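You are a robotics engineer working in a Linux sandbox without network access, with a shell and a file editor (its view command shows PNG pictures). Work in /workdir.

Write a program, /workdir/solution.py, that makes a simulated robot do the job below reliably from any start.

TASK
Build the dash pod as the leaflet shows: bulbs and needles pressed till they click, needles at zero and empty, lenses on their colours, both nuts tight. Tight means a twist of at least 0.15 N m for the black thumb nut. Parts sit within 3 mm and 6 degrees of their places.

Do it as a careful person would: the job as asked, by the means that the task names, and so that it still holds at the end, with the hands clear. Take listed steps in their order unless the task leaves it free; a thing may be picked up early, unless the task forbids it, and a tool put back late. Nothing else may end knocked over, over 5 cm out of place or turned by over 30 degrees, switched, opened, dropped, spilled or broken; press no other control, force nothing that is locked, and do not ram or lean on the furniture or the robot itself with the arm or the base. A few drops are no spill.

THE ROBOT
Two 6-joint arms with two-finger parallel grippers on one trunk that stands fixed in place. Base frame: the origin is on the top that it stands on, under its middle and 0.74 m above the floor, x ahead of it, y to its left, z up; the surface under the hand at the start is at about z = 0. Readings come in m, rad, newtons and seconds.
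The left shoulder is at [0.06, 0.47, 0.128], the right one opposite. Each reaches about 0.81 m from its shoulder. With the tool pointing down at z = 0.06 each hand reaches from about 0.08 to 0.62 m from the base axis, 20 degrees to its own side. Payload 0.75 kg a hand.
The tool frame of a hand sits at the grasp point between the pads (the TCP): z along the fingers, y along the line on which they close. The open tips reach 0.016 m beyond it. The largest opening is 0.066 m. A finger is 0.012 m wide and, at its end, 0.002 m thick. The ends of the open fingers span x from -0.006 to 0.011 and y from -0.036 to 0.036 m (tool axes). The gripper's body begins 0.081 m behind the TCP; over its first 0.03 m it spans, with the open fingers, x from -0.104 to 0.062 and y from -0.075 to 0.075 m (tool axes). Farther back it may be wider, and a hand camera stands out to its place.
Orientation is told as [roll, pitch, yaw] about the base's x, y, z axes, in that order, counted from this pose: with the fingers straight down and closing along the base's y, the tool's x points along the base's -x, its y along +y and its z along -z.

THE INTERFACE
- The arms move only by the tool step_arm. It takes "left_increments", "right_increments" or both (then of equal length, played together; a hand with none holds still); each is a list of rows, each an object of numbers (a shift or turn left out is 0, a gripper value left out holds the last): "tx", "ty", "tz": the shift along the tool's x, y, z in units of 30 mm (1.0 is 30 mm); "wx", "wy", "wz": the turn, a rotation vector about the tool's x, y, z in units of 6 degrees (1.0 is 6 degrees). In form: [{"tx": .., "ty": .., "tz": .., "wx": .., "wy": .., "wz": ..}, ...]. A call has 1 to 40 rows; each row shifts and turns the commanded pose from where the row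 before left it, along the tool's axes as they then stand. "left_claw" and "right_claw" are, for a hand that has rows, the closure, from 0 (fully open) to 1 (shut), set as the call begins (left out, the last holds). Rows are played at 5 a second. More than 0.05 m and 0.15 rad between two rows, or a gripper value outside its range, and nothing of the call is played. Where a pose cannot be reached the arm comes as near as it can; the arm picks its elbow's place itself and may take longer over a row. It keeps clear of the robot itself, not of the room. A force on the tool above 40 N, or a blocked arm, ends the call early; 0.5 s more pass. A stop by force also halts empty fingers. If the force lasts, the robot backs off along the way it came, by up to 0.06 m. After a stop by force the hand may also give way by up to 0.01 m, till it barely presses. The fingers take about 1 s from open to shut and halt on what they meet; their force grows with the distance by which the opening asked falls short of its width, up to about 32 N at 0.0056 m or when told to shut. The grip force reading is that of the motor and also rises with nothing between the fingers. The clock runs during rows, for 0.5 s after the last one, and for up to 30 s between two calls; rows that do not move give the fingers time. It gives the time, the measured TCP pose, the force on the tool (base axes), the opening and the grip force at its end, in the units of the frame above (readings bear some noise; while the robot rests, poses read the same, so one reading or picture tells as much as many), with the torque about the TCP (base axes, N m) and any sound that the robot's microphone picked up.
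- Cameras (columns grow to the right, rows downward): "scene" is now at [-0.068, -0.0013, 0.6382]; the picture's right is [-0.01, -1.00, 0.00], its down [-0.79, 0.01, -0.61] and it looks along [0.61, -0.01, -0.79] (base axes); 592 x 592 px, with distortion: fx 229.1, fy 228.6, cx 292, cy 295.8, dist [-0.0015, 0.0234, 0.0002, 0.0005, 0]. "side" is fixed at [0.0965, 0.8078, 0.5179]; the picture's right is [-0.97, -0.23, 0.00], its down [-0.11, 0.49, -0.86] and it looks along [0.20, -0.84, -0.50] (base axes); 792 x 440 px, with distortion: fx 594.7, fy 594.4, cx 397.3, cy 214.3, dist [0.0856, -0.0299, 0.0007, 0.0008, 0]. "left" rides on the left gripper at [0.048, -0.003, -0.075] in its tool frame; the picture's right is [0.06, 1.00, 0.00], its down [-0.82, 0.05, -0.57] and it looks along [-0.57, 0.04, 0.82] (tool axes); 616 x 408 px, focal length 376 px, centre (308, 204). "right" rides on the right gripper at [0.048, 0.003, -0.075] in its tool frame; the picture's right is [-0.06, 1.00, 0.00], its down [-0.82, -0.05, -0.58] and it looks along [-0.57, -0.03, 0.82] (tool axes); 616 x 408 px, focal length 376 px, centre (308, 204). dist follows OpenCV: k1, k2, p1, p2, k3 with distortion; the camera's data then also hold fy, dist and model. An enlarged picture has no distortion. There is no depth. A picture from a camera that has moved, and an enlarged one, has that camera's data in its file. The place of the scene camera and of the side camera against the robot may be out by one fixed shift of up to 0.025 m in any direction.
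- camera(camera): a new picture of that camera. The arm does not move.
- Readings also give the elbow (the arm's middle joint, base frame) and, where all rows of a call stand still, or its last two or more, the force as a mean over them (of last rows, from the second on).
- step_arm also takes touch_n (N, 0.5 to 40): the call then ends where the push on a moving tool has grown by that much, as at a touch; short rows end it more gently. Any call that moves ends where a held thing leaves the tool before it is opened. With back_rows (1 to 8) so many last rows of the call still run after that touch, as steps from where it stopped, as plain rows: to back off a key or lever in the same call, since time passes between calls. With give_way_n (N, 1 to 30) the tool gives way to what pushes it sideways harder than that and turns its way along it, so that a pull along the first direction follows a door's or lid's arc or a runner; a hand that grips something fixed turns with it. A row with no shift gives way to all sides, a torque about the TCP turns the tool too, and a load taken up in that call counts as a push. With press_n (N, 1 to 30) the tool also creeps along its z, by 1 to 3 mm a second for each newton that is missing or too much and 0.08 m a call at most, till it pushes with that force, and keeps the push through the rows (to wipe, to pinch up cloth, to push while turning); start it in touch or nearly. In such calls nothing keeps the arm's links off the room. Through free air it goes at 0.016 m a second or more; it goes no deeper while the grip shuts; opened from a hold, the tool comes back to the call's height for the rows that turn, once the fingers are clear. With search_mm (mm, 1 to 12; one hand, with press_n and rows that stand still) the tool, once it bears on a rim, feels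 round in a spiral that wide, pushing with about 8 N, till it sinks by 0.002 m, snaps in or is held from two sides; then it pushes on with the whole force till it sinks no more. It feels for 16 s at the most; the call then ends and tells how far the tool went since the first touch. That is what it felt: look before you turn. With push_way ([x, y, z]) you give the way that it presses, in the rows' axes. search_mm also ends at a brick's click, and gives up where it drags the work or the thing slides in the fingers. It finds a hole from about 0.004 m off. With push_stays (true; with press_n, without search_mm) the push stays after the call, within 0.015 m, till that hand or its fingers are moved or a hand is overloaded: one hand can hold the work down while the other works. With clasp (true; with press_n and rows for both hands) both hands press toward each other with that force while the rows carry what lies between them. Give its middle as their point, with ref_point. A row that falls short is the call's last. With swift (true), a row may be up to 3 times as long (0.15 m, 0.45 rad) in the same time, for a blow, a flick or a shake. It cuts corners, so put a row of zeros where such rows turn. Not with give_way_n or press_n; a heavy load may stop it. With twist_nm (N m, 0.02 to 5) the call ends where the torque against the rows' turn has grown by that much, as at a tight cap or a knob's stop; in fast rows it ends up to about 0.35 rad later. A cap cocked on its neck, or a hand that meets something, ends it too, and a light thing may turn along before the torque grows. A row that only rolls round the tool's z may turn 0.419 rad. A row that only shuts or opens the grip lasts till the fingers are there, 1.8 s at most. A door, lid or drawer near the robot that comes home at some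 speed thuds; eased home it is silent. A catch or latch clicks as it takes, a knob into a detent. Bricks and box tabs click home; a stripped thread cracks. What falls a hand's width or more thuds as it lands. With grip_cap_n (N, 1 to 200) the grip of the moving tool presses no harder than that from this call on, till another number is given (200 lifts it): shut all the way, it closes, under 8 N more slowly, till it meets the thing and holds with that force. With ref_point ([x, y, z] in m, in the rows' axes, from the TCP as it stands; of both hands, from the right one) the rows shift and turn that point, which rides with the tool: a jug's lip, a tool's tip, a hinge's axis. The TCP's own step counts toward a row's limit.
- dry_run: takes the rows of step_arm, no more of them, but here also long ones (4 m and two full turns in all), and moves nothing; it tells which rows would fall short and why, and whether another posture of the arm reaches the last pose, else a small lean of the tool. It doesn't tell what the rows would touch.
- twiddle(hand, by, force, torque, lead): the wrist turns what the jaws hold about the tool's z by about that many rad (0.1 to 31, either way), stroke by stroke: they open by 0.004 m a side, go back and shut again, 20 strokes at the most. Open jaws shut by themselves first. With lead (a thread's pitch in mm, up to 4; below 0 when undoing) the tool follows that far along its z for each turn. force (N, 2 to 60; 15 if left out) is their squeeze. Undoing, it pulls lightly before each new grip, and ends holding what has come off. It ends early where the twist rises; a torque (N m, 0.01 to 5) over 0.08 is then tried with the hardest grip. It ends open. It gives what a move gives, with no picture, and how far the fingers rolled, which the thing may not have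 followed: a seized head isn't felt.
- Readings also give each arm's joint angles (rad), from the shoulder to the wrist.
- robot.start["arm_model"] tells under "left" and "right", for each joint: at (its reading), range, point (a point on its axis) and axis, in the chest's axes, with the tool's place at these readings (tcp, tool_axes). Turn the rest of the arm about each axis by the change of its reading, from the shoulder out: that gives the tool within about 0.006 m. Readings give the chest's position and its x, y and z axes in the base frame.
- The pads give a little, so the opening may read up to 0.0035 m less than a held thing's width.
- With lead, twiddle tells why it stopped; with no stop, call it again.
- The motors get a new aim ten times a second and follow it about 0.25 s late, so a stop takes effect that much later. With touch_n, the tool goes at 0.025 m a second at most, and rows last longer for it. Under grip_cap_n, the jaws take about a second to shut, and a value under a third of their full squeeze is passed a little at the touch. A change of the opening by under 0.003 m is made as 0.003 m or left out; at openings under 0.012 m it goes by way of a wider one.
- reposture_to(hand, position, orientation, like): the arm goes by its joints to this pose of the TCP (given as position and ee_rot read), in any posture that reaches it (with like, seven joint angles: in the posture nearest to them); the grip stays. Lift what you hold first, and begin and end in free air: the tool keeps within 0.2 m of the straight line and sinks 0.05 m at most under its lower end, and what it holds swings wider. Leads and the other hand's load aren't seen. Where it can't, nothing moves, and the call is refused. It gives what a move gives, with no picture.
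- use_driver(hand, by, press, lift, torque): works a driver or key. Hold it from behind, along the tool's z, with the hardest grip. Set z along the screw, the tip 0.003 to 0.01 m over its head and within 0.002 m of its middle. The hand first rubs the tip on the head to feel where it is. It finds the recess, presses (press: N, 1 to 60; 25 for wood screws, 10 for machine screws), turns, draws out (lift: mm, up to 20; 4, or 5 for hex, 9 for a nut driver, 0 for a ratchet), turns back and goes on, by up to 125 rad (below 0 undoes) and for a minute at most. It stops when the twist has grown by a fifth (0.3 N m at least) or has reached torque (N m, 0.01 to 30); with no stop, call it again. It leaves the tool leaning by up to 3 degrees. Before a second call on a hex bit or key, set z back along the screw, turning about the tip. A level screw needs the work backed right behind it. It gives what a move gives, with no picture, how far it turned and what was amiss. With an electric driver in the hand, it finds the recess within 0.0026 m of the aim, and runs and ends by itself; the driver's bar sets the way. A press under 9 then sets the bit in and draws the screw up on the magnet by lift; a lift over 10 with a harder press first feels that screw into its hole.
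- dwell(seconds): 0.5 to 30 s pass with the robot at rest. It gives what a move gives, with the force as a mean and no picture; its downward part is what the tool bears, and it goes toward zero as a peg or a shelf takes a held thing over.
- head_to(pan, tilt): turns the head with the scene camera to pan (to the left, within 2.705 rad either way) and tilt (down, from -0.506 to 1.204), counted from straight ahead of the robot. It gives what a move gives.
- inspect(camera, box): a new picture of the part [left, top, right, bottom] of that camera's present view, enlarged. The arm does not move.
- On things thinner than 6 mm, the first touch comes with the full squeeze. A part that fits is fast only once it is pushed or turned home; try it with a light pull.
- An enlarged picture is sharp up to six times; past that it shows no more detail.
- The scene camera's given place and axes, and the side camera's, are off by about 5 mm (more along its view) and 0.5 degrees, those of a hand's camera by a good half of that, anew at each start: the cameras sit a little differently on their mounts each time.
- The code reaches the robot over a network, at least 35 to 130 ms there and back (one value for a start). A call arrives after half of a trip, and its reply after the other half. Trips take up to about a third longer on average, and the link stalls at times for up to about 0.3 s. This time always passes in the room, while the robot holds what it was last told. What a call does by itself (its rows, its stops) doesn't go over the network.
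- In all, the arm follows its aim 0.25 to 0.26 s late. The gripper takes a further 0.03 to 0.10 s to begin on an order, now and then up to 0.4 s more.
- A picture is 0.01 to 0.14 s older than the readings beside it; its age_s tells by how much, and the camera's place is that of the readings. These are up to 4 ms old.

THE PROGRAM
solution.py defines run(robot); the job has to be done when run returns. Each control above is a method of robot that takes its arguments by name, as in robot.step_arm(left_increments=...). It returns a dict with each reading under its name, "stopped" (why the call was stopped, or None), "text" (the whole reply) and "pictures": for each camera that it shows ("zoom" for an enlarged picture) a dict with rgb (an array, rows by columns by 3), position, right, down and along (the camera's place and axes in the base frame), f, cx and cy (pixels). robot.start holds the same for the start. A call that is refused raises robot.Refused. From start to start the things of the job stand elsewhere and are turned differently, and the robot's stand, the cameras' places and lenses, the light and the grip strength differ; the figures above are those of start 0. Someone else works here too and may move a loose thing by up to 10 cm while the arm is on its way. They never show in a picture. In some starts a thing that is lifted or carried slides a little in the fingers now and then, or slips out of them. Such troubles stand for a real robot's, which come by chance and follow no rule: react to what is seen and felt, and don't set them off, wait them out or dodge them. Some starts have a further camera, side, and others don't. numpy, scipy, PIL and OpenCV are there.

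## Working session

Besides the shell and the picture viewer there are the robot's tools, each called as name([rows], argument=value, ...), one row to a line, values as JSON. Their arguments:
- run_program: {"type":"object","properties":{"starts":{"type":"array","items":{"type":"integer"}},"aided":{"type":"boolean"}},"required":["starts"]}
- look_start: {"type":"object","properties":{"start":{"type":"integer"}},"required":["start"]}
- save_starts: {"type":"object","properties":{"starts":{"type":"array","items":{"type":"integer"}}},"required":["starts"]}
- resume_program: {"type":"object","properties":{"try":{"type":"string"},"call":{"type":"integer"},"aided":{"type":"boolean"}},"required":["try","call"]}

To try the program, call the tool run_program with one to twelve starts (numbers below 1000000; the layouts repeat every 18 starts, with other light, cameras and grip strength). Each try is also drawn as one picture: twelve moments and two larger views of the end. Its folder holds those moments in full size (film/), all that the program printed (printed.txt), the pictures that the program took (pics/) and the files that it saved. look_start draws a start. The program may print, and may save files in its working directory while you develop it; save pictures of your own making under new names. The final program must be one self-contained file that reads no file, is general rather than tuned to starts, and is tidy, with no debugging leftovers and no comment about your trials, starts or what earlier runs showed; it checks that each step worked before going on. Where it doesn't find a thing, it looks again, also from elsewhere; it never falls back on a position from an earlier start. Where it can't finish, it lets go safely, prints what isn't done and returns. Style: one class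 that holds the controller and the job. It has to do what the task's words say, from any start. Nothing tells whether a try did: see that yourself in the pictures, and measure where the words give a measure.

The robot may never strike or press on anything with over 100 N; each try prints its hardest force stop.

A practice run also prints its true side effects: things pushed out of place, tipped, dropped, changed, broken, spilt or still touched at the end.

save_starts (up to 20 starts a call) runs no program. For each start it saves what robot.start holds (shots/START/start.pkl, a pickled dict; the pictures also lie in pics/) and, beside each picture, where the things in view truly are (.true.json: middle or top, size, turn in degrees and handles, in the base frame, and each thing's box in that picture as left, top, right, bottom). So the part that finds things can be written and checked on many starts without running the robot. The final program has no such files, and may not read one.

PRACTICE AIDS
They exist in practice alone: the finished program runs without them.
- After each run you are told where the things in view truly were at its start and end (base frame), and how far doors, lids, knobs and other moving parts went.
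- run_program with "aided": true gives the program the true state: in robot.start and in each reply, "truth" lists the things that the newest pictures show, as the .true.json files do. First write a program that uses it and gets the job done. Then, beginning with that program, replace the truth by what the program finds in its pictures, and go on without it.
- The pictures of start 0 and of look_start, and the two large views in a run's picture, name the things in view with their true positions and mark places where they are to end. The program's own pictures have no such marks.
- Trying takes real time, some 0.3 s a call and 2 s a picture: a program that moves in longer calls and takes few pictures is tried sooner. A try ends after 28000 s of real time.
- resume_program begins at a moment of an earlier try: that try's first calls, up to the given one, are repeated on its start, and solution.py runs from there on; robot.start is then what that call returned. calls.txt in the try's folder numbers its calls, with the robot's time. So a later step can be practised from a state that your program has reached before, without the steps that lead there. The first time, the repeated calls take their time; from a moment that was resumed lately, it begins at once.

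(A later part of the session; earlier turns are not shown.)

```bash
cd /workdir && cat src/37_parts.py
```

```text
# ---------------------------------------------------------------- the parts

def turned(profile, x=0.0, y=0.0):
    """Corners of a round solid with this profile of radii and heights."""
    return np.vstack([np.c_[ring(x, y, radius, 40)[:-1], np.full(40, z)] for radius, z in profile])


def prism(outline, low, high):
    return np.vstack([np.c_[outline, np.full(len(outline), z)] for z in (low, high)])


def outside(planes, points):
    """About how far points lie outside a convex solid."""
    return (points @ planes[:, :3].T + planes[:, 3]).max(-1)


def pierced(planes, points, rays):
    """How far along their rays points enter a convex solid, and how far along they leave it."""
    rate = rays @ planes[:, :3].T
    far = -(points @ planes[:, :3].T + planes[:, 3]) / np.where(np.abs(rate) < 1e-9, 1e-9, rate)
    return np.where(rate <= -1e-9, far, -np.inf).max(-1), np.where(rate > -1e-9, far, np.inf).min(-1)


def solid(corners, colour, spacing):
    """A convex piece: its planes, its edges with the normals on either side, and dots on its faces."""
    hull, edges = ConvexHull(corners), []
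    normals = hull.equations[:, :3]
    for i, (triangle, neighbours) in enumerate(zip(hull.simplices, hull.neighbors)):
        for k, j in enumerate(neighbours):
            if i < j and normals[i] @ normals[j] < 0.9999:
                rows = edge_points(corners[np.delete(triangle, k)], None, 0, spacing)
                edges.append(np.c_[rows, np.tile(np.r_[normals[i], normals[j], normals[i] @ normals[j] < 0.8], (len(rows), 1))])
    triangles = corners[hull.simplices]
    areas = np.cumsum(np.linalg.norm(np.cross(*np.moveaxis(triangles[:, 1:] - triangles[:, :1], 1, 0)), axis=1) / 2)
    faces = np.searchsorted(areas, np.arange(0, areas[-1], 2 * spacing ** 2))
    shares = np.random.default_rng(0).dirichlet(np.ones(3), len(faces))
    return Record(corners=corners, planes=np.unique(hull.equations.round(6), axis=0), edges=np.vstack(edges),
                  dots=np.c_[(triangles[faces] * shares[..., None]).sum(1), normals[faces]], colour=colour)


def printed(edges, up=1):
    """Edges that lie on a part's top face, or on its bottom face."""
    return np.c_[edges[:, :6], up * edges[:, 6], np.tile((0, 0, up, 0, 0, up, 1), (len(edges), 1))]


def make_kind(name, shapes, marks, spacing, **facts):
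    """A kind of part, with its origin in the middle of its underside.

    width, band and pivot: how wide it is where it is pinched, between which heights, and round which axis.
    mouth and clear: how far above its seat it has to find its way in, and is clear of what it goes over.
    """
    pieces = [solid(corners, colour, spacing) for corners, colour in shapes]
    corners = np.vstack([piece.corners for piece in pieces])
    kind = Record(name=name, pieces=pieces, edges=np.vstack([piece.edges for piece in pieces] + marks),
                  skin=np.vstack([corners[::3]] + [piece.dots[::6, :3] for piece in pieces]),
                  middle=(corners.min(0) + corners.max(0)) / 2, size=np.ptp(corners, axis=0).max(),
                  **{'pivot': (0.0, 0.0), 'round': False, 'clicks': False, 'clear': facts['mouth'], 'sway': 0.1, **facts})
    kind.grasps, kind.grasp_costs = grasp_table(kind)
    return kind


def bulb_kind():
    shapes = [(turned([(3, 0), (4, 1), (4, 7)]), 'metal'), (turned([(5.85, 7), (5.85, 16)]), 'white'),
              (turned([(5.75, 16), (5.75, 19), (5.07, 21.8), (3.5, 23.5), (0.3, 24.4)]), 'yellow')]
    return make_kind('bulb', shapes, [], 1.2, width=11.7, band=(7, 18), mouth=7.0, round=True, clicks=True)


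def lens_kind(colour):
    shapes = [(turned([(10.5, 0), (10.5, 28), (9, 30.5)]), colour)]
    marks = [printed(circle_points(0, 0, 0, 8.3, -1, 30), -1)]
    return make_kind(colour + ' lens', shapes, marks, 1.8, width=21.0, band=(2, 28), mouth=8.0, clear=26.0, round=True)


def gauge_kind(name, radius, colour, ticks):
    shapes = [(turned([(radius - 0.15, 0), (radius - 0.15, 23.2)]), colour),
              (turned([(radius - 2.1, 23.2), (radius - 2.1, 23.7)]), 'white'),
              (turned([(2, 23.7), (2, 29), (1.5, 29.5)]), 'brass'),
              (prism(box(radius - 1, radius + 6, -3.8, 3.8), 0, 8.1), 'black')]
    marks = [printed(circle_points(0, 0, 23.7, radius - 2.1, 1, 60))]
    for tick in np.radians(ticks):
        line = carry(spin('z', tick), np.c_[box(radius - 5.2, radius - 2.6, -0.4, 0.4), np.full(5, 23.7)])
        marks += [printed(edge_points(line[i:i + 2], None, -1, 0.8)) for i in (0, 2)]
    return make_kind(name, shapes, marks, radius / 10, width=2.0 * radius, band=(1, 23), mouth=7.0, clear=12.0)


def needle_kind(name, length, colour):
    blade = np.array([(5, -2.06), (length, -0.75), (length, 0.75), (5, 2.06)])
    shapes = [(turned([(6.5, 0), (6.5, 9), (5.5, 10)]), colour), (prism(blade, 2, 4.6), colour)]
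    return make_kind(name, shapes, [], 1.0, width=13.0, band=(0, 9), mouth=6.0, clicks=True)


def nut_kind():
    shapes = [(turned([(9.4, 0), (9.4, 3)]), 'black'), (turned([(11.4, 3), (11.9, 3.6), (11.9, 13.2), (11.2, 14)]), 'black')]
    marks = [printed(circle_points(0, 0, 0, 4.35, 0, 24), -1), printed(circle_points(0, 0, 13.9, 4.35, 0, 24))]
    return make_kind('nut', shapes, marks, 1.5, width=24.0, band=(3.5, 13), mouth=2.0, round=True, sway=0.03)


def cover_kind():
    shapes = [(prism(pod_outline(0.3), 0, 30), 'black'), (prism(box(61.2, 65.8, -54.6, 54.6), 30, 43.7), 'black')]
    shapes += [(turned([(9.2, 0), (9.2, 27.3)], x, y), 'black') for x, y in STUDS]
    marks = [printed(circle_points(x, y, 27.3, 4.7, 0, 16)) for x, y in STUDS]
    return make_kind('cover', shapes, marks, 4.0, width=4.6, band=(31, 43), mouth=36.0, pivot=(63.5, 0.0), sway=0.003)


def parts_list():
    """The parts in the order of the leaflet, each with the pose in which it has to end."""
    bulb, nut = bulb_kind(), nut_kind()
    seats = [(bulb, shift(*SOCKETS[i], SOCKET_TOP - 7)) for i in (3, 4, 2, 1, 0)]
    seats += [(lens_kind(colour), shift(*place, POD_FLOOR))
              for colour, place in zip(('orange', 'red', 'blue', 'green'), SOCKETS[3::-1])]
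    fuel, speed = (shift(x, y, POD_FLOOR) @ spin('z', notch) for x, y, _, notch in RINGS)
    seats += [(gauge_kind('fuel gauge', 20, 'white', (20, 160)), fuel),
              (gauge_kind('speedometer', 30, 'brass', range(-225, 46, 45)), speed),
              (needle_kind('short needle', 16, 'orange'), fuel @ shift(z=24.0) @ spin('z', np.radians(160))),
              (needle_kind('long needle', 26, 'red'), speed @ shift(z=24.0) @ spin('z', np.radians(45))),
              (cover_kind(), shift(z=WALL_TOP))]
    seats += [(nut, shift(x, y, STUD_TOP - 1.2)) for x, y in STUDS]
    return [Record(kind=kind, seat=seat, pose=None, grip=None, done=False, clicked=False) for kind, seat in seats]


def paint_part(heights, kind, pose):
    """Raises a height map to the top of a part."""
    for piece in kind.pieces:
        corners = carry(pose, piece.corners)
        low = np.clip(np.floor(corners[:, :2].min(0) - MAP_CORNER).astype(int), 0, MAP_SHAPE)
        high = np.clip(np.ceil(corners[:, :2].max(0) - MAP_CORNER).astype(int) + 1, 0, MAP_SHAPE)
        cells = np.mgrid[low[0]:high[0], low[1]:high[1]].reshape(2, -1)
        floor = carry(inverse(pose), np.c_[cells.T + MAP_CORNER, np.zeros(cells.shape[1])])
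        enter, leave = pierced(piece.planes - (0, 0, 0, 0.2), floor, pose[None, 2, :3])
        heights[tuple(cells)] = np.maximum(heights[tuple(cells)], np.where(enter < leave, leave, 0))


def shown_edges(view, kind, pose, heights):
    """The edges of a part that a view shows, in the bench frame."""
    edges = kind.edges
    rays = unit(carry(inverse(pose), view.pose[None, :3, 3]) - edges[:, :3])
    first, second = (rays * edges[:, 7:10]).sum(1) > 0, (rays * edges[:, 10:13]).sum(1) > 0
    shown = np.flatnonzero((first != second) | (first & (edges[:, 13] > 0)))
    for piece in kind.pieces:
        enter, leave = pierced(piece.planes + (0, 0, 0, 0.12), edges[shown, :3], rays[shown])
        shown = shown[np.maximum(enter, 0) >= leave]
    edges = np.c_[carry(pose, edges[shown, :3]), edges[shown, 3:6] @ pose[:3, :3].T, edges[shown, 6]]
    edges = edges[in_picture(view, edges[:, :3])]
    return edges[unhidden(view, edges[:, :3] + (0, 0, 1.0), heights)]


def fit_part(views, kind, pose, heights, spread, reaches):
    """Moves a part till its edges lie on those of some views; also gives the share that was met."""
    to_middle = shift(*kind.middle)
    guess = middle = pose @ to_middle
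    prior, share = np.linalg.inv(spread), 0.0
    for reach in reaches:
        pose, sets = middle @ inverse(to_middle), []
        for view in views:
            edges = shown_edges(view, kind, pose, heights)
            pixels = max(1.5, reach * view.f / np.linalg.norm(middle[:3, 3] - view.pose[:3, 3]))
            if len(edges) >= 12:
                sets.append((view, carry(inverse(middle), edges[:, :3]), pixels, *find_edges(view, edges, pixels)))
        if not sets:
            return guess @ inverse(to_middle), 0.0
        for _ in range(3):
            information, pull, met = prior, prior @ gap(middle, guess), []
            for view, local, pixels, found, normal, clear in sets:
                points = carry(middle, local)
                miss = ((found - project(view, points)) * normal).sum(1)
                weight = 0.5 * clear / (1 + (miss / (0.3 * pixels)) ** 2) ** 2
                terms = pixel_terms(view, points, normal, middle[:3, 3])
                information, pull = information + terms.T @ (terms * weight[:, None]), pull + terms.T @ (weight * miss)
                met.append(clear * (np.abs(miss) < 0.5 * pixels))
            middle, share = nudge(middle, np.linalg.solve(information, pull)), np.concatenate(met).mean()
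    return middle @ inverse(to_middle), share


def spread_along(axes, shifts, turns):
    """The covariance of a pose that is uncertain by so much along and about the axes of another."""
    both = np.kron(np.eye(2), axes[:3, :3])
    return both @ np.diag(np.r_[shifts, turns] ** 2) @ both.T
```

```bash
cd /workdir && cat src/50_ctrl.py
```

```text
# ---------------------------------------------------------------- the controller

class Trouble(Exception):
    """A step went wrong in a way that calls for a fresh look and another try."""


class DashPodBuilder:
    def __init__(self, robot):
        self.robot = robot
        self.arms = [Record(name=name, side=side, base=shift(-330.0), mount=None, held=None, aim=None, aim_q=None,
                            errors=np.zeros(30), doubt=np.diag(ERROR_SPREAD ** 2), seen_at=None,
                            lag=LAG_GUESS.copy(), lag_doubt=np.diag(LAG_SPREAD ** 2))
                     for name, side in (('left', 1), ('right', -1))]
        self.ground = self.heights = BENCH_HEIGHTS
        self.grown = widen(self.heights)
        self.scene, self.heard = None, ''
        self.dice, self.unrest = np.random.default_rng(0), 0.0
        self.parts = parts_list()
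        self.take_in(robot.start)
        for arm in self.arms:
            arm.aim, arm.aim_q = arm.reading, arm.q
            arm.mount = inverse(arm.reading) @ given_pose(robot.start['pictures'][arm.name])

    # ------------------------------------------------------------ moving

    def take_in(self, reply):
        """Keeps the readings of a reply."""
        self.reply = reply
        self.heard += reply.get('heard') or ''
        for arm in self.arms:
            turn = Rotation.from_euler('xyz', reply[arm.name + '_ee_rot']).as_matrix()
            arm.reading = frame(turn, np.array(reply[arm.name + '_position']) * 1000) @ DOWN
            q = np.delete(reply[arm.name + '_joint angles'], 2)
            scale = np.array([10, 10, 10, 1000, 1000, 1000])
            terms, miss = jacobian(arm.side, q) * scale[:, None], gap(forward(arm.side, q), arm.reading) * scale
            arm.q = q + np.linalg.solve(terms.T @ terms + 1e6 * np.eye(6), terms.T @ miss)
            arm.width = reply[arm.name + '_width'] * 1000
            arm.torque = np.array(reply[arm.name + '_ft_torque'])
            arm.force = np.array(reply.get(arm.name + '_mean force') or reply[arm.name + '_ft_force'])

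    @staticmethod
    def tool(arm):
        return true_pose(arm, arm.q)

    def play(self, arm, aims, **options):
        """Gives the joints these aims, one for each row; long steps get rows in between."""
        postures = [arm.aim_q]
        for q in aims:
            step = gap(forward(arm.side, postures[-1]), forward(arm.side, q))
            only_roll = np.array_equal(q[:5], postures[-1][:5])
            count = int(max(np.linalg.norm(step[:3]) / 44, np.linalg.norm(step[3:]) / (0.4 if only_roll else 0.135))) + 1
            postures += [*np.linspace(postures[-1], q, count + 1)[1:-1], q]
        for first in range(1, len(postures), 40):
            rows = []
            for q in postures[first:first + 40]:
                step = gap(np.eye(4), inverse(arm.aim) @ forward(arm.side, q))
                step = np.r_[step[:3].round(1), step[3:].round(3)] * (q is not arm.aim_q)
                arm.aim, arm.aim_q = arm.aim @ nudge(np.eye(4), step), q
                values = np.r_[step[:3] / 30, step[3:] / np.radians(6)]
                rows.append(dict(zip(('tx', 'ty', 'tz', 'wx', 'wy', 'wz'), values.tolist())))
            self.take_in(self.robot.step_arm(**{arm.name + '_increments': rows}, **options))
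            if self.reply['stopped'] or any('out of reach' in key for key in self.reply):
                arm.aim, arm.aim_q = arm.reading, arm.q
                raise Trouble('the %s arm was stopped: %s' % (arm.name, self.reply['stopped'] or 'out of reach'))

    def follow(self, arm, path, rest=1, free=True):
        """Leads the joints through postures, each joint with its aim ahead by what it lags."""
        way, last, aims = np.zeros(6), arm.q, []
        for q in path:
            before, way = way, np.where(np.abs(q - last) > 0.0002, np.sign(q - last), way)
            lag = lag_terms(arm.side, q, way) @ arm.lag
            if not aims:
                aims.append(last + lag)
            aims.append(q + lag)
            moved, last = q - last, q
        start = arm.q
        self.play(arm, aims + aims[-1:] * rest)
        self.learn_lag(arm, start, way, free & (np.abs(moved) > 0.0004) & ((arm.q - start) * way > 0.002))

    def learn_lag(self, arm, start, way, sliding):
        """Brings the lag figures up to date from the joints that slid till the end of a move."""
        if sliding.any():
            drift = 0.002 ** 2 * min(1.0, np.abs(arm.q - start).max() / 0.3 + 0.05)
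            arm.lag_doubt[[1, 2], [1, 2]] += drift
            terms = lag_terms(arm.side, arm.q, way)[sliding]
            scatter = jacobian(arm.side, arm.q) / np.array([0.6, 0.6, 0.6, 0.004, 0.004, 0.004])[:, None]
            noise = np.linalg.inv(scatter.T @ scatter + np.eye(6) / 0.01 ** 2) + np.eye(6) * 0.0008 ** 2
            surprise = (arm.aim_q - arm.q)[sliding] - terms @ arm.lag
            arm.lag, arm.lag_doubt = kalman(arm.lag, arm.lag_doubt, terms, surprise, noise[np.ix_(sliding, sliding)])

    def glide(self, arm, goal, pace=8.0, free=True):
        """Takes the fingertips along a straight line, by up to `pace` mm in a row."""
        start = self.tool(arm) @ PAD
        step = gap(start, goal @ PAD)
        count = int(max(np.linalg.norm(step[:3]), 100 * np.linalg.norm(step[3:])) / pace) + 1
        shares = np.arange(1, count + 1) / count
        path = joints_for(arm, np.array([nudge(start, step * share) for share in shares]) @ inverse(PAD))
        if not in_range(path, -0.05).all():
            raise Trouble('the %s arm cannot go straight to its goal' % arm.name)
        self.follow(arm, path, free=free)

    def roll(self, arm, angle, pace, **options):
        """Turns the hand about its own axis, clockwise as the arm sees it, by `pace` rad in a row."""
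        angles = np.linspace(0, -arm.side * angle, int(abs(angle) / pace) + 2)[1:]
        aims = [arm.aim_q + (0, 0, 0, 0, 0, turn) for turn in angles]
        self.play(arm, aims + aims[-1:], **options)

    def dip(self, arm, goal, heights):
        """Leads the tool through these heights over a pose."""
        path = joints_for(arm, shift(z=np.array(heights, float)) @ goal)
        if not in_range(path, -0.05).all():
            raise Trouble('the %s arm cannot reach its goal' % arm.name)
        self.follow(arm, path, free=False)

    def settle(self, arm, goal, tolerance, point=PAD, tries=6):
        """Lowers the tool to a goal, each time with a better aim, till a point that rides on it is near enough."""
        bias = np.zeros(3)
        for attempt in range(tries):
            self.dip(arm, shift(*bias) @ goal, (6, 6, 4, 2, 0) if attempt else (4, 2, 0))
            miss = gap(self.tool(arm) @ point, goal @ point)[:3]
            self.note('settle', miss, bias, arm.force)
            if np.linalg.norm(miss / tolerance) < 1 + 0.15 * attempt:
                break
            bias += np.clip(0.6 * miss, -1.5, 1.5)
        return bias

    def route(self, arm, start, goal):
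        """Postures from one to another on an arc that is high enough to clear everything."""
        load = carry(arm.held.grip, arm.held.kind.skin) if arm.held else np.zeros((0, 3))
        time = np.linspace(0, 1, 161)
        share = np.clip((time - 0.12) / 0.76, 0, 1)
        for lift in (0.0, 0.06, 0.12, 0.2, 0.32, 0.5):
            path = start + (goal - start) * (share ** 2 * (3 - 2 * share))[:, None]
            path[:, 1] -= lift * np.sqrt(np.abs(np.sin(np.pi * time)))
            tools = true_pose(arm, path)
            step = np.abs(gap(tools[:-1], tools[1:]))
            pace = np.maximum(np.linalg.norm(step[:, :3], axis=1) / 36, np.linalg.norm(step[:, 3:], axis=1) / 0.12)
            rows = np.r_[0, np.cumsum(np.maximum(pace, np.abs(np.diff(path, axis=0)).max(1) / 0.14))]
            checks = np.unique(np.searchsorted(rows, np.r_[np.arange(0, rows[-1], 0.3), rows[-1]]))
            height = aloft(self.grown, tools[checks], arm.width, load)
            ends = np.minimum(height[0] + 8 * rows[checks], height[-1] + 8 * (rows[-1] - rows[checks]))
            if np.all(height >= np.minimum(ends - 2, 18)) and in_range(path, -0.05).all():
                count = int(np.ceil(rows[-1])) + 2
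                ease = np.cumsum(np.r_[0.5, np.ones(count - 2), 0.5]) / (count - 1) * rows[-1]
                return np.stack([np.interp(ease, rows, joint) for joint in path.T], -1)
        return None

    def travel(self, arm, goal):
        """Takes an arm through free air to a posture; the other arm gets out of its way first."""
        for other in self.arms:
            if other is not arm and not self.parked(other):
                self.park(other)
        self.swing(arm, goal)

    def swing(self, arm, goal):
        path = self.route(arm, arm.q, goal)
        if path is None:
            raise Trouble('the %s arm has no free way' % arm.name)
        self.follow(arm, path, rest=2)

    @staticmethod
    def parked(arm):
        return np.abs(arm.q - PARK)[:3].max() < 0.15

    def park(self, arm):
        if not self.parked(arm):
            self.swing(arm, PARK)

    def jaws(self, arm, width, rows=None, **options):
        rows = rows or 2 + int(abs(width - arm.width) / 14)
        self.play(arm, [arm.aim_q] * rows, **{arm.name + '_claw': float(np.clip(1 - width / 66, 0, 1))}, **options)

    # ------------------------------------------------------------ looking

    def snap(self, camera, box=None):
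        if box is None:
            return self.robot.camera(camera=camera)['pictures'][camera]
        return self.robot.inspect(camera=camera, box=[float(edge) for edge in box])['pictures']['zoom']

    def hand_view(self, arm, picture, q):
        tool = true_pose(arm, q)
        view = make_view(picture, tool @ arm.mount)
        for finger in on_fingers(FINGER, arm.width):
            cover_up(view, carry(tool, finger), view.f / 100)
        return view

    def camera_terms(self, arm, q):
        """How the pose of a hand's camera changes with each error of its arm."""
        camera, small = true_pose(arm, q) @ arm.mount, 1e-3 * ERROR_SPREAD + 1e-9
        moved = np.array([true_pose(arm, q, arm.errors + change) @ arm.mount for change in np.diag(small)])
        return camera, gap(camera, moved).T / small

    def forget_posture(self, arm, q):
        """What was left over in the last posture holds the less, the farther the arm has gone."""
        keep = 0.0 if arm.seen_at is None else np.exp(-np.linalg.norm(q - arm.seen_at) / 0.6)
        fade = np.r_[np.ones(24), np.full(6, keep)]
        arm.errors = arm.errors * fade
        arm.doubt = arm.doubt * np.outer(fade, fade) + np.diag(ERROR_SPREAD ** 2 * (1 - fade ** 2))
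        arm.seen_at = q

    def learn_errors(self, arm, q, camera, information):
        self.forget_posture(arm, q)
        expected, terms = self.camera_terms(arm, q)
        noise = np.linalg.inv(information + np.diag([1e-4] * 3 + [10.0] * 3)) + np.diag([0.05] * 3 + [2e-4] * 3) ** 2
        arm.errors, arm.doubt = kalman(arm.errors, arm.doubt, terms, gap(expected, camera), noise)

    def locate(self, arm, picture, q):
        """Corrects the model of an arm by the edges of the bench in a picture from its hand."""
        self.forget_posture(arm, q)
        view = self.hand_view(arm, picture, q)
        expected, terms = self.camera_terms(arm, q)
        doubt = np.sqrt(np.diag(terms @ arm.doubt @ terms.T))
        prior, reaches = np.diag(np.r_[1 + 2 * doubt[:3], 0.004 + 2 * doubt[3:]]) ** 2, (7, 5, 3, 2, 2)
        if doubt[:3].max() > 1.5:
            found = search_bench(view, min(90, 20 + 4 * doubt[:3].max()), min(0.15, 3 * doubt[5]))
            view.pose, reaches = inverse(found) @ expected, (9, 7, 5, 4, 3, 2, 2)
            prior = prior + np.diag([15] * 3 + [0.05] * 3) ** 2
        view.share, information = fit_camera(view, BENCH_EDGES, self.heights, prior, reaches)
        view.sighting = (q, view.pose, information) if view.share > 0.4 else None
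        self.note(arm, view, expected)
        if view.sighting:
            self.learn_errors(arm, *view.sighting)
        view.pose = true_pose(arm, q) @ arm.mount
        return view

    def note(self, *a): pass

    def look(self, arm):
        return self.locate(arm, self.snap(arm.name), arm.q)

    def lookouts(self, arm, target, distance, count=3000):
        """Postures, and their tool poses, from which a hand's camera faces a point."""
        dice = np.random.default_rng(0).uniform(size=(3, count))
        cameras = (shift(*target) @ spin('z', 2 * np.pi * dice[0]) @ spin('x', np.pi - (2 * dice[1] - 0.75) * 0.85)
                   @ shift(z=-distance * (1 + 0.25 * dice[2])))
        tools = cameras @ inverse(arm.mount)
        q = joints_for(arm, tools)
        good = in_range(q, 0.15) & (np.abs(q[:, 3]) < 2.2) & (tools[:, 2, 2] < -0.6)
        return q[good], tools[good]

    def calibrate(self, arm):
        """Learns where a hand's camera sits, and the errors of its arm, from views of the pod."""
        self.jaws(arm, 66)
        q, tools = self.lookouts(arm, (0, 0, POD_FLOOR), 210)
        q = q[aloft(self.grown, tools, 66) > 55]
        chosen = [q[np.abs(q[:, 3:] - (0, 1.3, 1.0)).sum(1).argmin()]]
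        for _ in range(6):
            apart = np.linalg.norm((q[:, None] - np.array(chosen)) * (3, 2, 2, 1.5, 1.5, 0.7), axis=2)
            chosen.append(q[apart.min(1).argmax()])
        shots = []
        for goal in sorted(chosen, key=lambda posture: posture[5]):
            self.travel(arm, goal)
            self.play(arm, [arm.aim_q] * 2)
            shots.append((self.snap(arm.name), arm.q))
        view = make_view(dict(shots[0][0], rgb=np.mean([picture['rgb'] for picture, _ in shots], 0)), arm.mount)
        prior = np.diag([6, 6, 6, 0.004, 0.004, 0.004]) ** 2
        share, _ = fit_camera(view, finger_edges(arm.width), None, prior, (36, 24, 16, 10, 6, 3, 2, 2))
        arm.mount = view.pose
        sightings = [self.locate(arm, *shot).sighting for shot in shots]
        sightings = [sighting or self.locate(arm, *shot).sighting for sighting, shot in zip(sightings, shots)]
        sightings = [sighting for sighting in sightings if sighting]
        if share < 0.5 or len(sightings) < 4:
            raise Trouble('the %s hand could not be calibrated' % arm.name)
        arm.doubt = np.diag(ERROR_SPREAD ** 2)
        for sighting in sightings:
            self.learn_errors(arm, *sighting)

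    def scene_view(self, low, high):
        """An enlarged picture from the head of the part of the bench between two corners."""
        corners = np.array([(x, y, z) for x in (low[0], high[0]) for y in (low[1], high[1]) for z in (0, 50)])
        pixels = project(self.scene, corners)
        middle, half = (pixels.min(0) + pixels.max(0)) / 2, np.ptp(pixels, axis=0).max() / 2
        limit = np.array(self.scene.covered.shape[::-1])
        middle = np.clip(middle, half, limit - half)
        return make_view(self.snap('scene', np.r_[middle - half, middle + half]), self.scene.pose)

    def hide_arms(self, view):
        """Leaves out of a view from the head what the arms hide."""
        for arm in self.arms:
            for points in (HAND_BODY, *on_fingers(FINGER, arm.width)):
                cover_up(view, carry(self.tool(arm), points), 3)
            joints = carry(arm.base, np.array([link[:3, 3] for link in links(arm.side, arm.q)]))
            for a, b in zip(joints[1:4], joints[2:5]):
                cover_up(view, np.vstack([end + box_skin((-40,) * 3, (40,) * 3, 80) for end in (a, b)]), 3)
        return view

    def overview(self, place, half):
        return self.hide_arms(self.scene_view(place[:2] - half, place[:2] + half))

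    def panorama(self):
        """One sharp picture from the head of the whole work area, pieced together from enlarged ones."""
        zoom, tile, size = 5.5, 106, np.array(self.scene.covered.shape[::-1])
        pixels = project(self.scene, prism(box(-260, 240, -500, 500), 0, 40))
        low, high = np.clip(pixels.min(0), 0, size - tile), np.clip(pixels.max(0), tile, size)
        centre, shape = zoom * (self.scene.centre - low), tuple((zoom * (high - low)).astype(int).tolist())
        image = np.zeros((*shape[::-1], 3), np.uint8)
        lefts, tops = (np.linspace(a, b - tile, int(np.ceil((b - a - 4) / (tile - 4)))) for a, b in zip(low, high))
        for left in lefts:
            for top in tops:
                picture = self.snap('scene', (left, top, left + tile, top + tile))
                scale = zoom * self.scene.f / picture['f']
                offset = centre - scale * (np.array([picture['cx'], picture['cy']]) - 0.5)
                cv2.warpAffine(np.asarray(picture['rgb'], np.uint8), np.c_[scale * np.eye(2), offset], shape, image,
                               borderMode=cv2.BORDER_TRANSPARENT)
        whole = {'rgb': image, 'f': zoom * self.scene.f, 'cx': centre[0] + 0.5, 'cy': centre[1] + 0.5}
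        view = self.hide_arms(make_view(whole, self.scene.pose))
        prior = np.diag([4.0] * 3 + [0.004] * 3) ** 2
        fit_camera(view, BENCH_EDGES, self.heights, prior, (9, 5, 3, 2, 2))
        self.scene.pose = view.pose
        return view

    def find_bench(self):
        """Finds the bench with the head's camera and makes it the frame of everything."""
        picture = self.snap('scene')
        given = given_pose(picture)
        self.scene = make_view(picture, shift(x=-320.0) @ given)
        view = self.scene_view((-200, -260), (200, 260))
        self.scene.pose = inverse(search_bench(view, 170, 0.2)) @ view.pose
        for half, spread in ((360, 20.0), (150, 8.0)):
            view = self.scene_view((-140, -half), (140, half))
            prior = np.diag([spread] * 3 + [spread / 1000] * 3) ** 2
            share, _ = fit_camera(view, BENCH_EDGES, self.heights, prior, (9, 7, 5, 3, 2, 2))
            self.scene.pose = view.pose
        if share < 0.3:
            raise Trouble('the pod is not to be seen')
        base = self.scene.pose @ inverse(given)
        middle = inverse(base)[:3, 3]
        for arm in self.arms:
            arm.base = spin('z', np.arctan2(base[1, 0], base[0, 0])) @ shift(-middle[0], -middle[1])
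        self.ground = surroundings(self.arms[0].base)
        self.heights, self.grown = self.ground, widen(self.ground)
```

```bash
cd /workdir && cat src/60_plan.py src/70_hand.py
```

```text
    # ------------------------------------------------------------ planning

    def remap(self, without=None):
        """Draws the height map anew, with every part that lies somewhere but one."""
        self.heights = self.ground.copy()
        for part in self.parts:
            if part.pose is not None and part is not without:
                paint_part(self.heights, part.kind, part.pose)
        self.grown = widen(self.heights)

    def stance_costs(self, tools, width):
        """How ill each of these tool poses suits each arm; infinite where it cannot get there."""
        q = np.array([joints_for(arm, np.array([tools, shift(z=45.0) @ tools])) for arm in self.arms])
        slack = np.nan_to_num(np.minimum(q - JOINT_LOW, JOINT_HIGH - q).min((1, 3)))
        costs = np.where(slack > 0.05, 0.2 / np.maximum(slack, 0.05), np.inf) + 4 * (1 + tools[:, 2, 2])
        alive = np.isfinite(costs).any(0)
        margin = room(self.grown, tools[alive], width)
        costs[:, alive] += np.where(margin > 0, 3 / np.maximum(margin, 1), np.inf)
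        return costs

    def grasp_costs(self, kind, pose, wanted=True):
        """The cost of each grasp of a part at a pose: by arm, turn and variant."""
        tools = pose @ kind.grasps
        roll = np.abs(tools[..., 2, 1])
        alive = np.isfinite(kind.grasp_costs) & (tools[..., 2, 2] < -0.5) & (roll < 0.5) & wanted
        costs = np.full((2, *alive.shape), np.inf)
        costs[:, alive] = self.stance_costs(tools[alive], opening(kind)) + (kind.grasp_costs / 2 + 6 * roll)[alive]
        return costs

    def onward_costs(self, part):
        """What each grasp costs from there on: at the part's seat, or else by way of a new grasp."""
        kind, lean = part.kind, np.abs(lean_of(part.kind.grasps))
        costs = self.grasp_costs(kind, part.seat, (lean < 0.01) | (kind.name != 'nut'))
        costs = costs.min(1, keepdims=True) if kind.round else costs
        return np.minimum(costs, np.select([lean < 0.95, lean < 2.5], [20, 40], 60))

    def best_grasp(self, part, pose, onward, wanted=True):
        """The arm and the grasp with which to take a part up from a pose, and what they cost."""
        costs = self.grasp_costs(part.kind, pose, wanted) + onward + self.dice.uniform(0, self.unrest, part.kind.grasp_costs.shape)
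        side, turn, variant = np.unravel_index(costs.argmin(), costs.shape)
        return self.arms[side], part.kind.grasps[turn, variant], costs.min()

    def best_seat(self, arm, part):
        """The seat of a part, turned so as to suit the hand that holds it; None if that cannot get it there."""
        seats = part.seat @ spin('z', TURNS if part.kind.round else TURNS[:1])
        tools = seats @ inverse(part.grip)
        costs = np.array([self.stance_costs(shift(z=height) @ tools, opening(part.kind))[self.arms.index(arm)] + 3 * height
                          for height in (0.0, 1.5)]).min(0)
        if np.isfinite(costs).any() and (part.kind.name != 'nut' or tools[0, 2, 2] < -0.995):
            return seats[costs.argmin()]
        return None

    def stations(self, part, lean):
        """Tool poses of a given lean in which the held part rests on a free piece of the board."""
        attitude = spin('y', np.clip(lean, *LEAN_LIMITS)) @ DOWN @ inverse(PAD)
        skin = carry(part.grip, part.kind.skin)
        fingers = carry(attitude, np.vstack(on_fingers(FINGER, 0.0)))
        low = min(carry(attitude, skin)[:, 2].min(), fingers[:, 2].min() - 0.8)
        x, y, turn = self.dice.uniform((-118, -325, 0), (90, 325, 2 * np.pi), (2500, 3)).T
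        tools = shift(x, y, BOARD_TOP - low) @ spin('z', turn) @ attitude
        under = carry(tools, skin[::4])
        free = (height_at(self.grown[12], under).max(1) == BOARD_TOP) & (height_at(self.heights, under).min(1) == BOARD_TOP)
        return tools[free & ((x < -60) | (np.abs(y) > 130))]

    def best_station(self, arm, part):
        """Where a hand can put its part down for a better grasp, and the lean it then swings to, if any."""
        kind, side = part.kind, self.arms.index(arm)
        leans = wrap(lean_of(inverse(part.grip)) - np.radians([0, 90, -90, 180]))
        excess = np.abs(leans - np.clip(leans, *LEAN_LIMITS))
        attitude = (excess + (0.5 if kind.name == 'bulb' else -0.1, 0, 0, 0.1)).argmin()
        tools = self.stations(part, leans[attitude])
        costs = self.stance_costs(tools, opening(kind))[side]
        if attitude in (1, 2) and excess[0] > 0.15:
            swing = PAD @ spin('y', LEAN_LIMITS[attitude - 1] - np.clip(leans[attitude], *LEAN_LIMITS)) @ inverse(PAD)
            costs += 2 * self.stance_costs(shift(z=3.0) @ tools @ swing, opening(kind))[side]
            if np.isfinite(costs).any():
                return tools[costs.argmin()], True
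        near = np.argsort(costs + np.linalg.norm(tools[:, :2, 3] - part.seat[:2, 3], axis=1) / 60)[:12]
        near, onward = near[np.isfinite(costs[near])], self.onward_costs(part)
        if not len(near):
            raise Trouble('there is no place to put the %s down' % kind.name)
        totals = [costs[i] + self.best_grasp(part, level(kind, tools[i] @ part.grip), onward)[2] for i in near]
        return tools[near[np.argmin(totals)]], False

    # ------------------------------------------------------------ handling

    def measure(self, arm, part):
        """Measures anew a part that lies before a hand."""
        view = self.look(arm)
        spread = spread_along(np.eye(4), (3, 3, 1), (part.kind.sway, part.kind.sway, 0.15))
        pose, share = fit_part([view], part.kind, part.pose, self.heights, spread, (3, 2, 1.2, 0.8, 0.5))
        self.note('refit', part, view, pose, share, part.pose, spread)
        part.pose = pose

    def holds(self, arm):
        return arm.held is not None and arm.held.kind.width - 3.5 < arm.width < arm.held.kind.width + 1

    def check_grip(self, arm, part):
        """Measures how a part sits in the hand."""
        if not self.holds(arm):
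            raise Trouble('the %s is not in the hand' % part.kind.name)
        views, tool = [self.look(arm)], self.tool(arm)
        if part.kind.name == 'cover':
            views.append(self.overview((tool @ part.grip)[:3, 3], 130))
        guess = tool @ pinched(part.kind, part.grip)
        axes = tool @ spin('y', -lean_of(inverse(part.grip)))
        spread = spread_along(axes, (1.5, 0.25, 1.5), (0.02, 1.5 * part.kind.sway, 0.1))
        pose, share = fit_part(views, part.kind, guess, self.heights, spread, (4, 2.5, 1.5, 1.0, 0.6, 0.5))
        self.note('grip', part, views[-1], pose, share, guess, spread)
        part.grip = inverse(tool) @ pose

    def pick(self, part):
        """Takes a part up from where it lies and returns the arm that holds it."""
        self.remap(part)
        part.pose = level(part.kind, part.pose)
        arm, grasp, cost = self.best_grasp(part, part.pose, self.onward_costs(part))
        self.note('grasp', part.kind.name, arm.name, 'lean %.0f cost %.1f' % (np.degrees(lean_of(grasp)), cost))
        if not np.isfinite(cost):
            raise Trouble('no grasp was found for the %s' % part.kind.name)
        self.remap()
        self.jaws(arm, opening(part.kind))
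        self.travel(arm, joints_for(arm, raised(part.pose @ grasp, 34.0)))
        self.remap(part)
        self.measure(arm, part)
        self.glide(arm, raised(part.pose @ grasp, 24.0))
        self.glide(arm, raised(part.pose @ grasp, 7.0), 5)
        self.take(arm, part, grasp)
        return arm

    def take(self, arm, part, grasp):
        """Shuts the fingers, which stand close over their place, on a part and lifts it."""
        self.measure(arm, part)
        self.settle(arm, part.pose @ grasp, (1.2, 1.2, 0.8), tries=4)
        self.jaws(arm, 0, rows=5)
        self.note('closed', arm, part.pose @ grasp)
        arm.held, part.grip, part.pose = part, inverse(self.tool(arm)) @ part.pose, None
        self.glide(arm, shift(z=30.0) @ self.tool(arm))
        self.check_grip(arm, part)

    def push(self, arm, goal, force, rows=3):
        """Leads the tool to a pose and has it lean downward there with a force."""
        q = joints_for(arm, goal)
        if not in_range(q, -0.05):
            raise Trouble('the %s arm cannot reach its goal' % arm.name)
        give = -force * jacobian(arm.side, q)[2] / 1000 / PUSH_STIFFNESS
        way = np.clip((q + give - arm.q) / 0.003, -1, 1)
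        aims = list(np.linspace(arm.aim_q, q + give + lag_terms(arm.side, q, way) @ arm.lag, rows + 1)[1:])
        self.play(arm, aims + aims[-1:])

    def ease(self, arm):
        """Takes the load off the tool where it is."""
        self.play(arm, list(np.linspace(arm.aim_q, arm.q + lag_terms(arm.side, arm.q, np.zeros(6)) @ arm.lag, 4)[1:]))

    def let_go(self, arm, part):
        self.ease(arm)
        part.pose, arm.held = self.tool(arm) @ part.grip, None
        self.jaws(arm, opening(part.kind), rows=4)

    def set_down(self, arm, part):
        """Puts a part on the board; one that comes to lie on its side is taken again from its other end."""
        station, tumble = self.best_station(arm, part)
        self.note('station', (station @ part.grip)[:3, 3], (station @ part.grip)[:3, 2], tumble)
        self.travel(arm, joints_for(arm, shift(z=25.0) @ station))
        self.look(arm)
        self.glide(arm, shift(z=5.0) @ station, 5)
        self.dip(arm, station, (3, 1.5, 0))
        self.push(arm, station, 2)
        self.let_go(arm, part)
        if not tumble:
            return self.glide(arm, shift(z=30.0) @ self.tool(arm))
        part.pose = level(part.kind, part.pose)
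        same_line = (part.pose @ part.kind.grasps)[..., :3, 1] @ station[:3, 1] > 0.98
        onward = self.onward_costs(part) + np.where([other is arm for other in self.arms], 0, np.inf)[:, None, None]
        _, grasp, cost = self.best_grasp(part, part.pose, onward, same_line)
        self.note('tumble', 'lean %.0f cost %.1f' % (np.degrees(lean_of(grasp)), cost))
        if not np.isfinite(cost):
            return self.glide(arm, shift(z=30.0) @ self.tool(arm))
        self.glide(arm, shift(z=3.0) @ self.tool(arm))
        self.glide(arm, shift(z=3.0) @ part.pose @ grasp)
        self.take(arm, part, grasp)

    def enter(self, arm, part, seat):
        """Lowers a part at its seat, each time with a better aim, till it has found its way in."""
        kind = part.kind
        self.travel(arm, joints_for(arm, shift(z=kind.clear + 22) @ seat @ inverse(part.grip)))
        self.check_grip(arm, part)
        self.glide(arm, shift(z=kind.clear + 7) @ seat @ inverse(part.grip), 5)
        self.check_grip(arm, part)
        bias = self.settle(arm, shift(z=kind.clear + 3) @ seat @ inverse(part.grip), (0.8, 0.8, 2.5), part.grip, 3)
        heights = np.arange(kind.clear + 2, kind.mouth - 5.1, -1.75)
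        for attempt in range(12):
            self.dip(arm, shift(*bias) @ seat @ inverse(part.grip), heights)
            miss = gap(self.tool(arm) @ part.grip, seat)
            self.note('peck', miss * (1, 1, 1, 57, 57, 57), bias, arm.force)
            if -miss[2] < kind.mouth - 2:
                return
            bias[:2] += np.clip(0.6 * miss[:2], -1, 1)
            bias[2] -= 0.8 * (arm.force[2] < 5)
            self.dip(arm, shift(*bias[:2]) @ seat @ inverse(part.grip), [kind.mouth + 6] * 2)
            self.check_grip(arm, part)
            heights = kind.mouth + np.arange(5.5, -5.1, -1.75)
        raise Trouble('the %s does not go into its seat' % kind.name)

    def insert(self, arm, part, seat):
        kind = part.kind
        self.heard = ''
        self.enter(arm, part, seat)
        self.dip(arm, seat @ inverse(part.grip), np.arange(max(kind.mouth - 6, 1), 0, -2.5))
        for force in (3, 7, 11) if kind.clicks else (3,):
            self.push(arm, seat @ inverse(part.grip), force)
            self.note('pushed', arm, part, seat, force)
            part.clicked = 'snap' in self.heard
            if part.clicked:
                break
        self.let_go(arm, part)
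        self.glide(arm, shift(z=30.0) @ self.tool(arm), 6)
        self.measure(arm, part)

    def press(self, part):
        """Presses on the top of a part with shut fingers till it clicks."""
        top = part.seat @ shift(z=2 * part.kind.middle[2])
        tools = top @ spin('z', TURNS) @ DOWN @ shift(-PAD_MIDDLE, 0.0, -TIP)
        self.remap(part)
        costs = self.stance_costs(tools, 0.0)
        if not np.isfinite(costs).any():
            raise Trouble('no hand can press the %s' % part.kind.name)
        side, turn = np.unravel_index(costs.argmin(), costs.shape)
        arm, tool = self.arms[side], tools[turn]
        self.remap()
        self.jaws(arm, 0)
        self.travel(arm, joints_for(arm, shift(z=25.0) @ tool))
        self.look(arm)
        self.glide(arm, shift(z=9.0) @ tool, 5)
        self.look(arm)
        bias = self.settle(arm, shift(z=4.5) @ tool, (0.8, 0.8, 1.5), tries=5)
        self.heard = ''
        self.dip(arm, shift(*bias) @ tool, (3, 1.5, 0))
        contact = self.tool(arm)
        for force in range(6, 37, 5):
            self.push(arm, tool, force)
            self.note('press', force, gap(tool @ PAD, self.tool(arm) @ PAD) * (1, 1, 1, 57, 57, 57), arm.force)
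            part.clicked = 'snap' in self.heard
            if part.clicked:
                break
        self.ease(arm)
        self.glide(arm, shift(z=25.0) @ tool, 6)

    def bring(self, part):
        """Brings a part from where it lies to its seat, with new grasps on the way if need be."""
        for _ in range(6):
            arm = next((arm for arm in self.arms if arm.held is part), None) or self.pick(part)
            seat = self.best_seat(arm, part)
            if seat is not None:
                return self.insert(arm, part, seat)
            self.set_down(arm, part)
        raise Trouble('no way was found to bring the %s to its seat' % part.kind.name)
```

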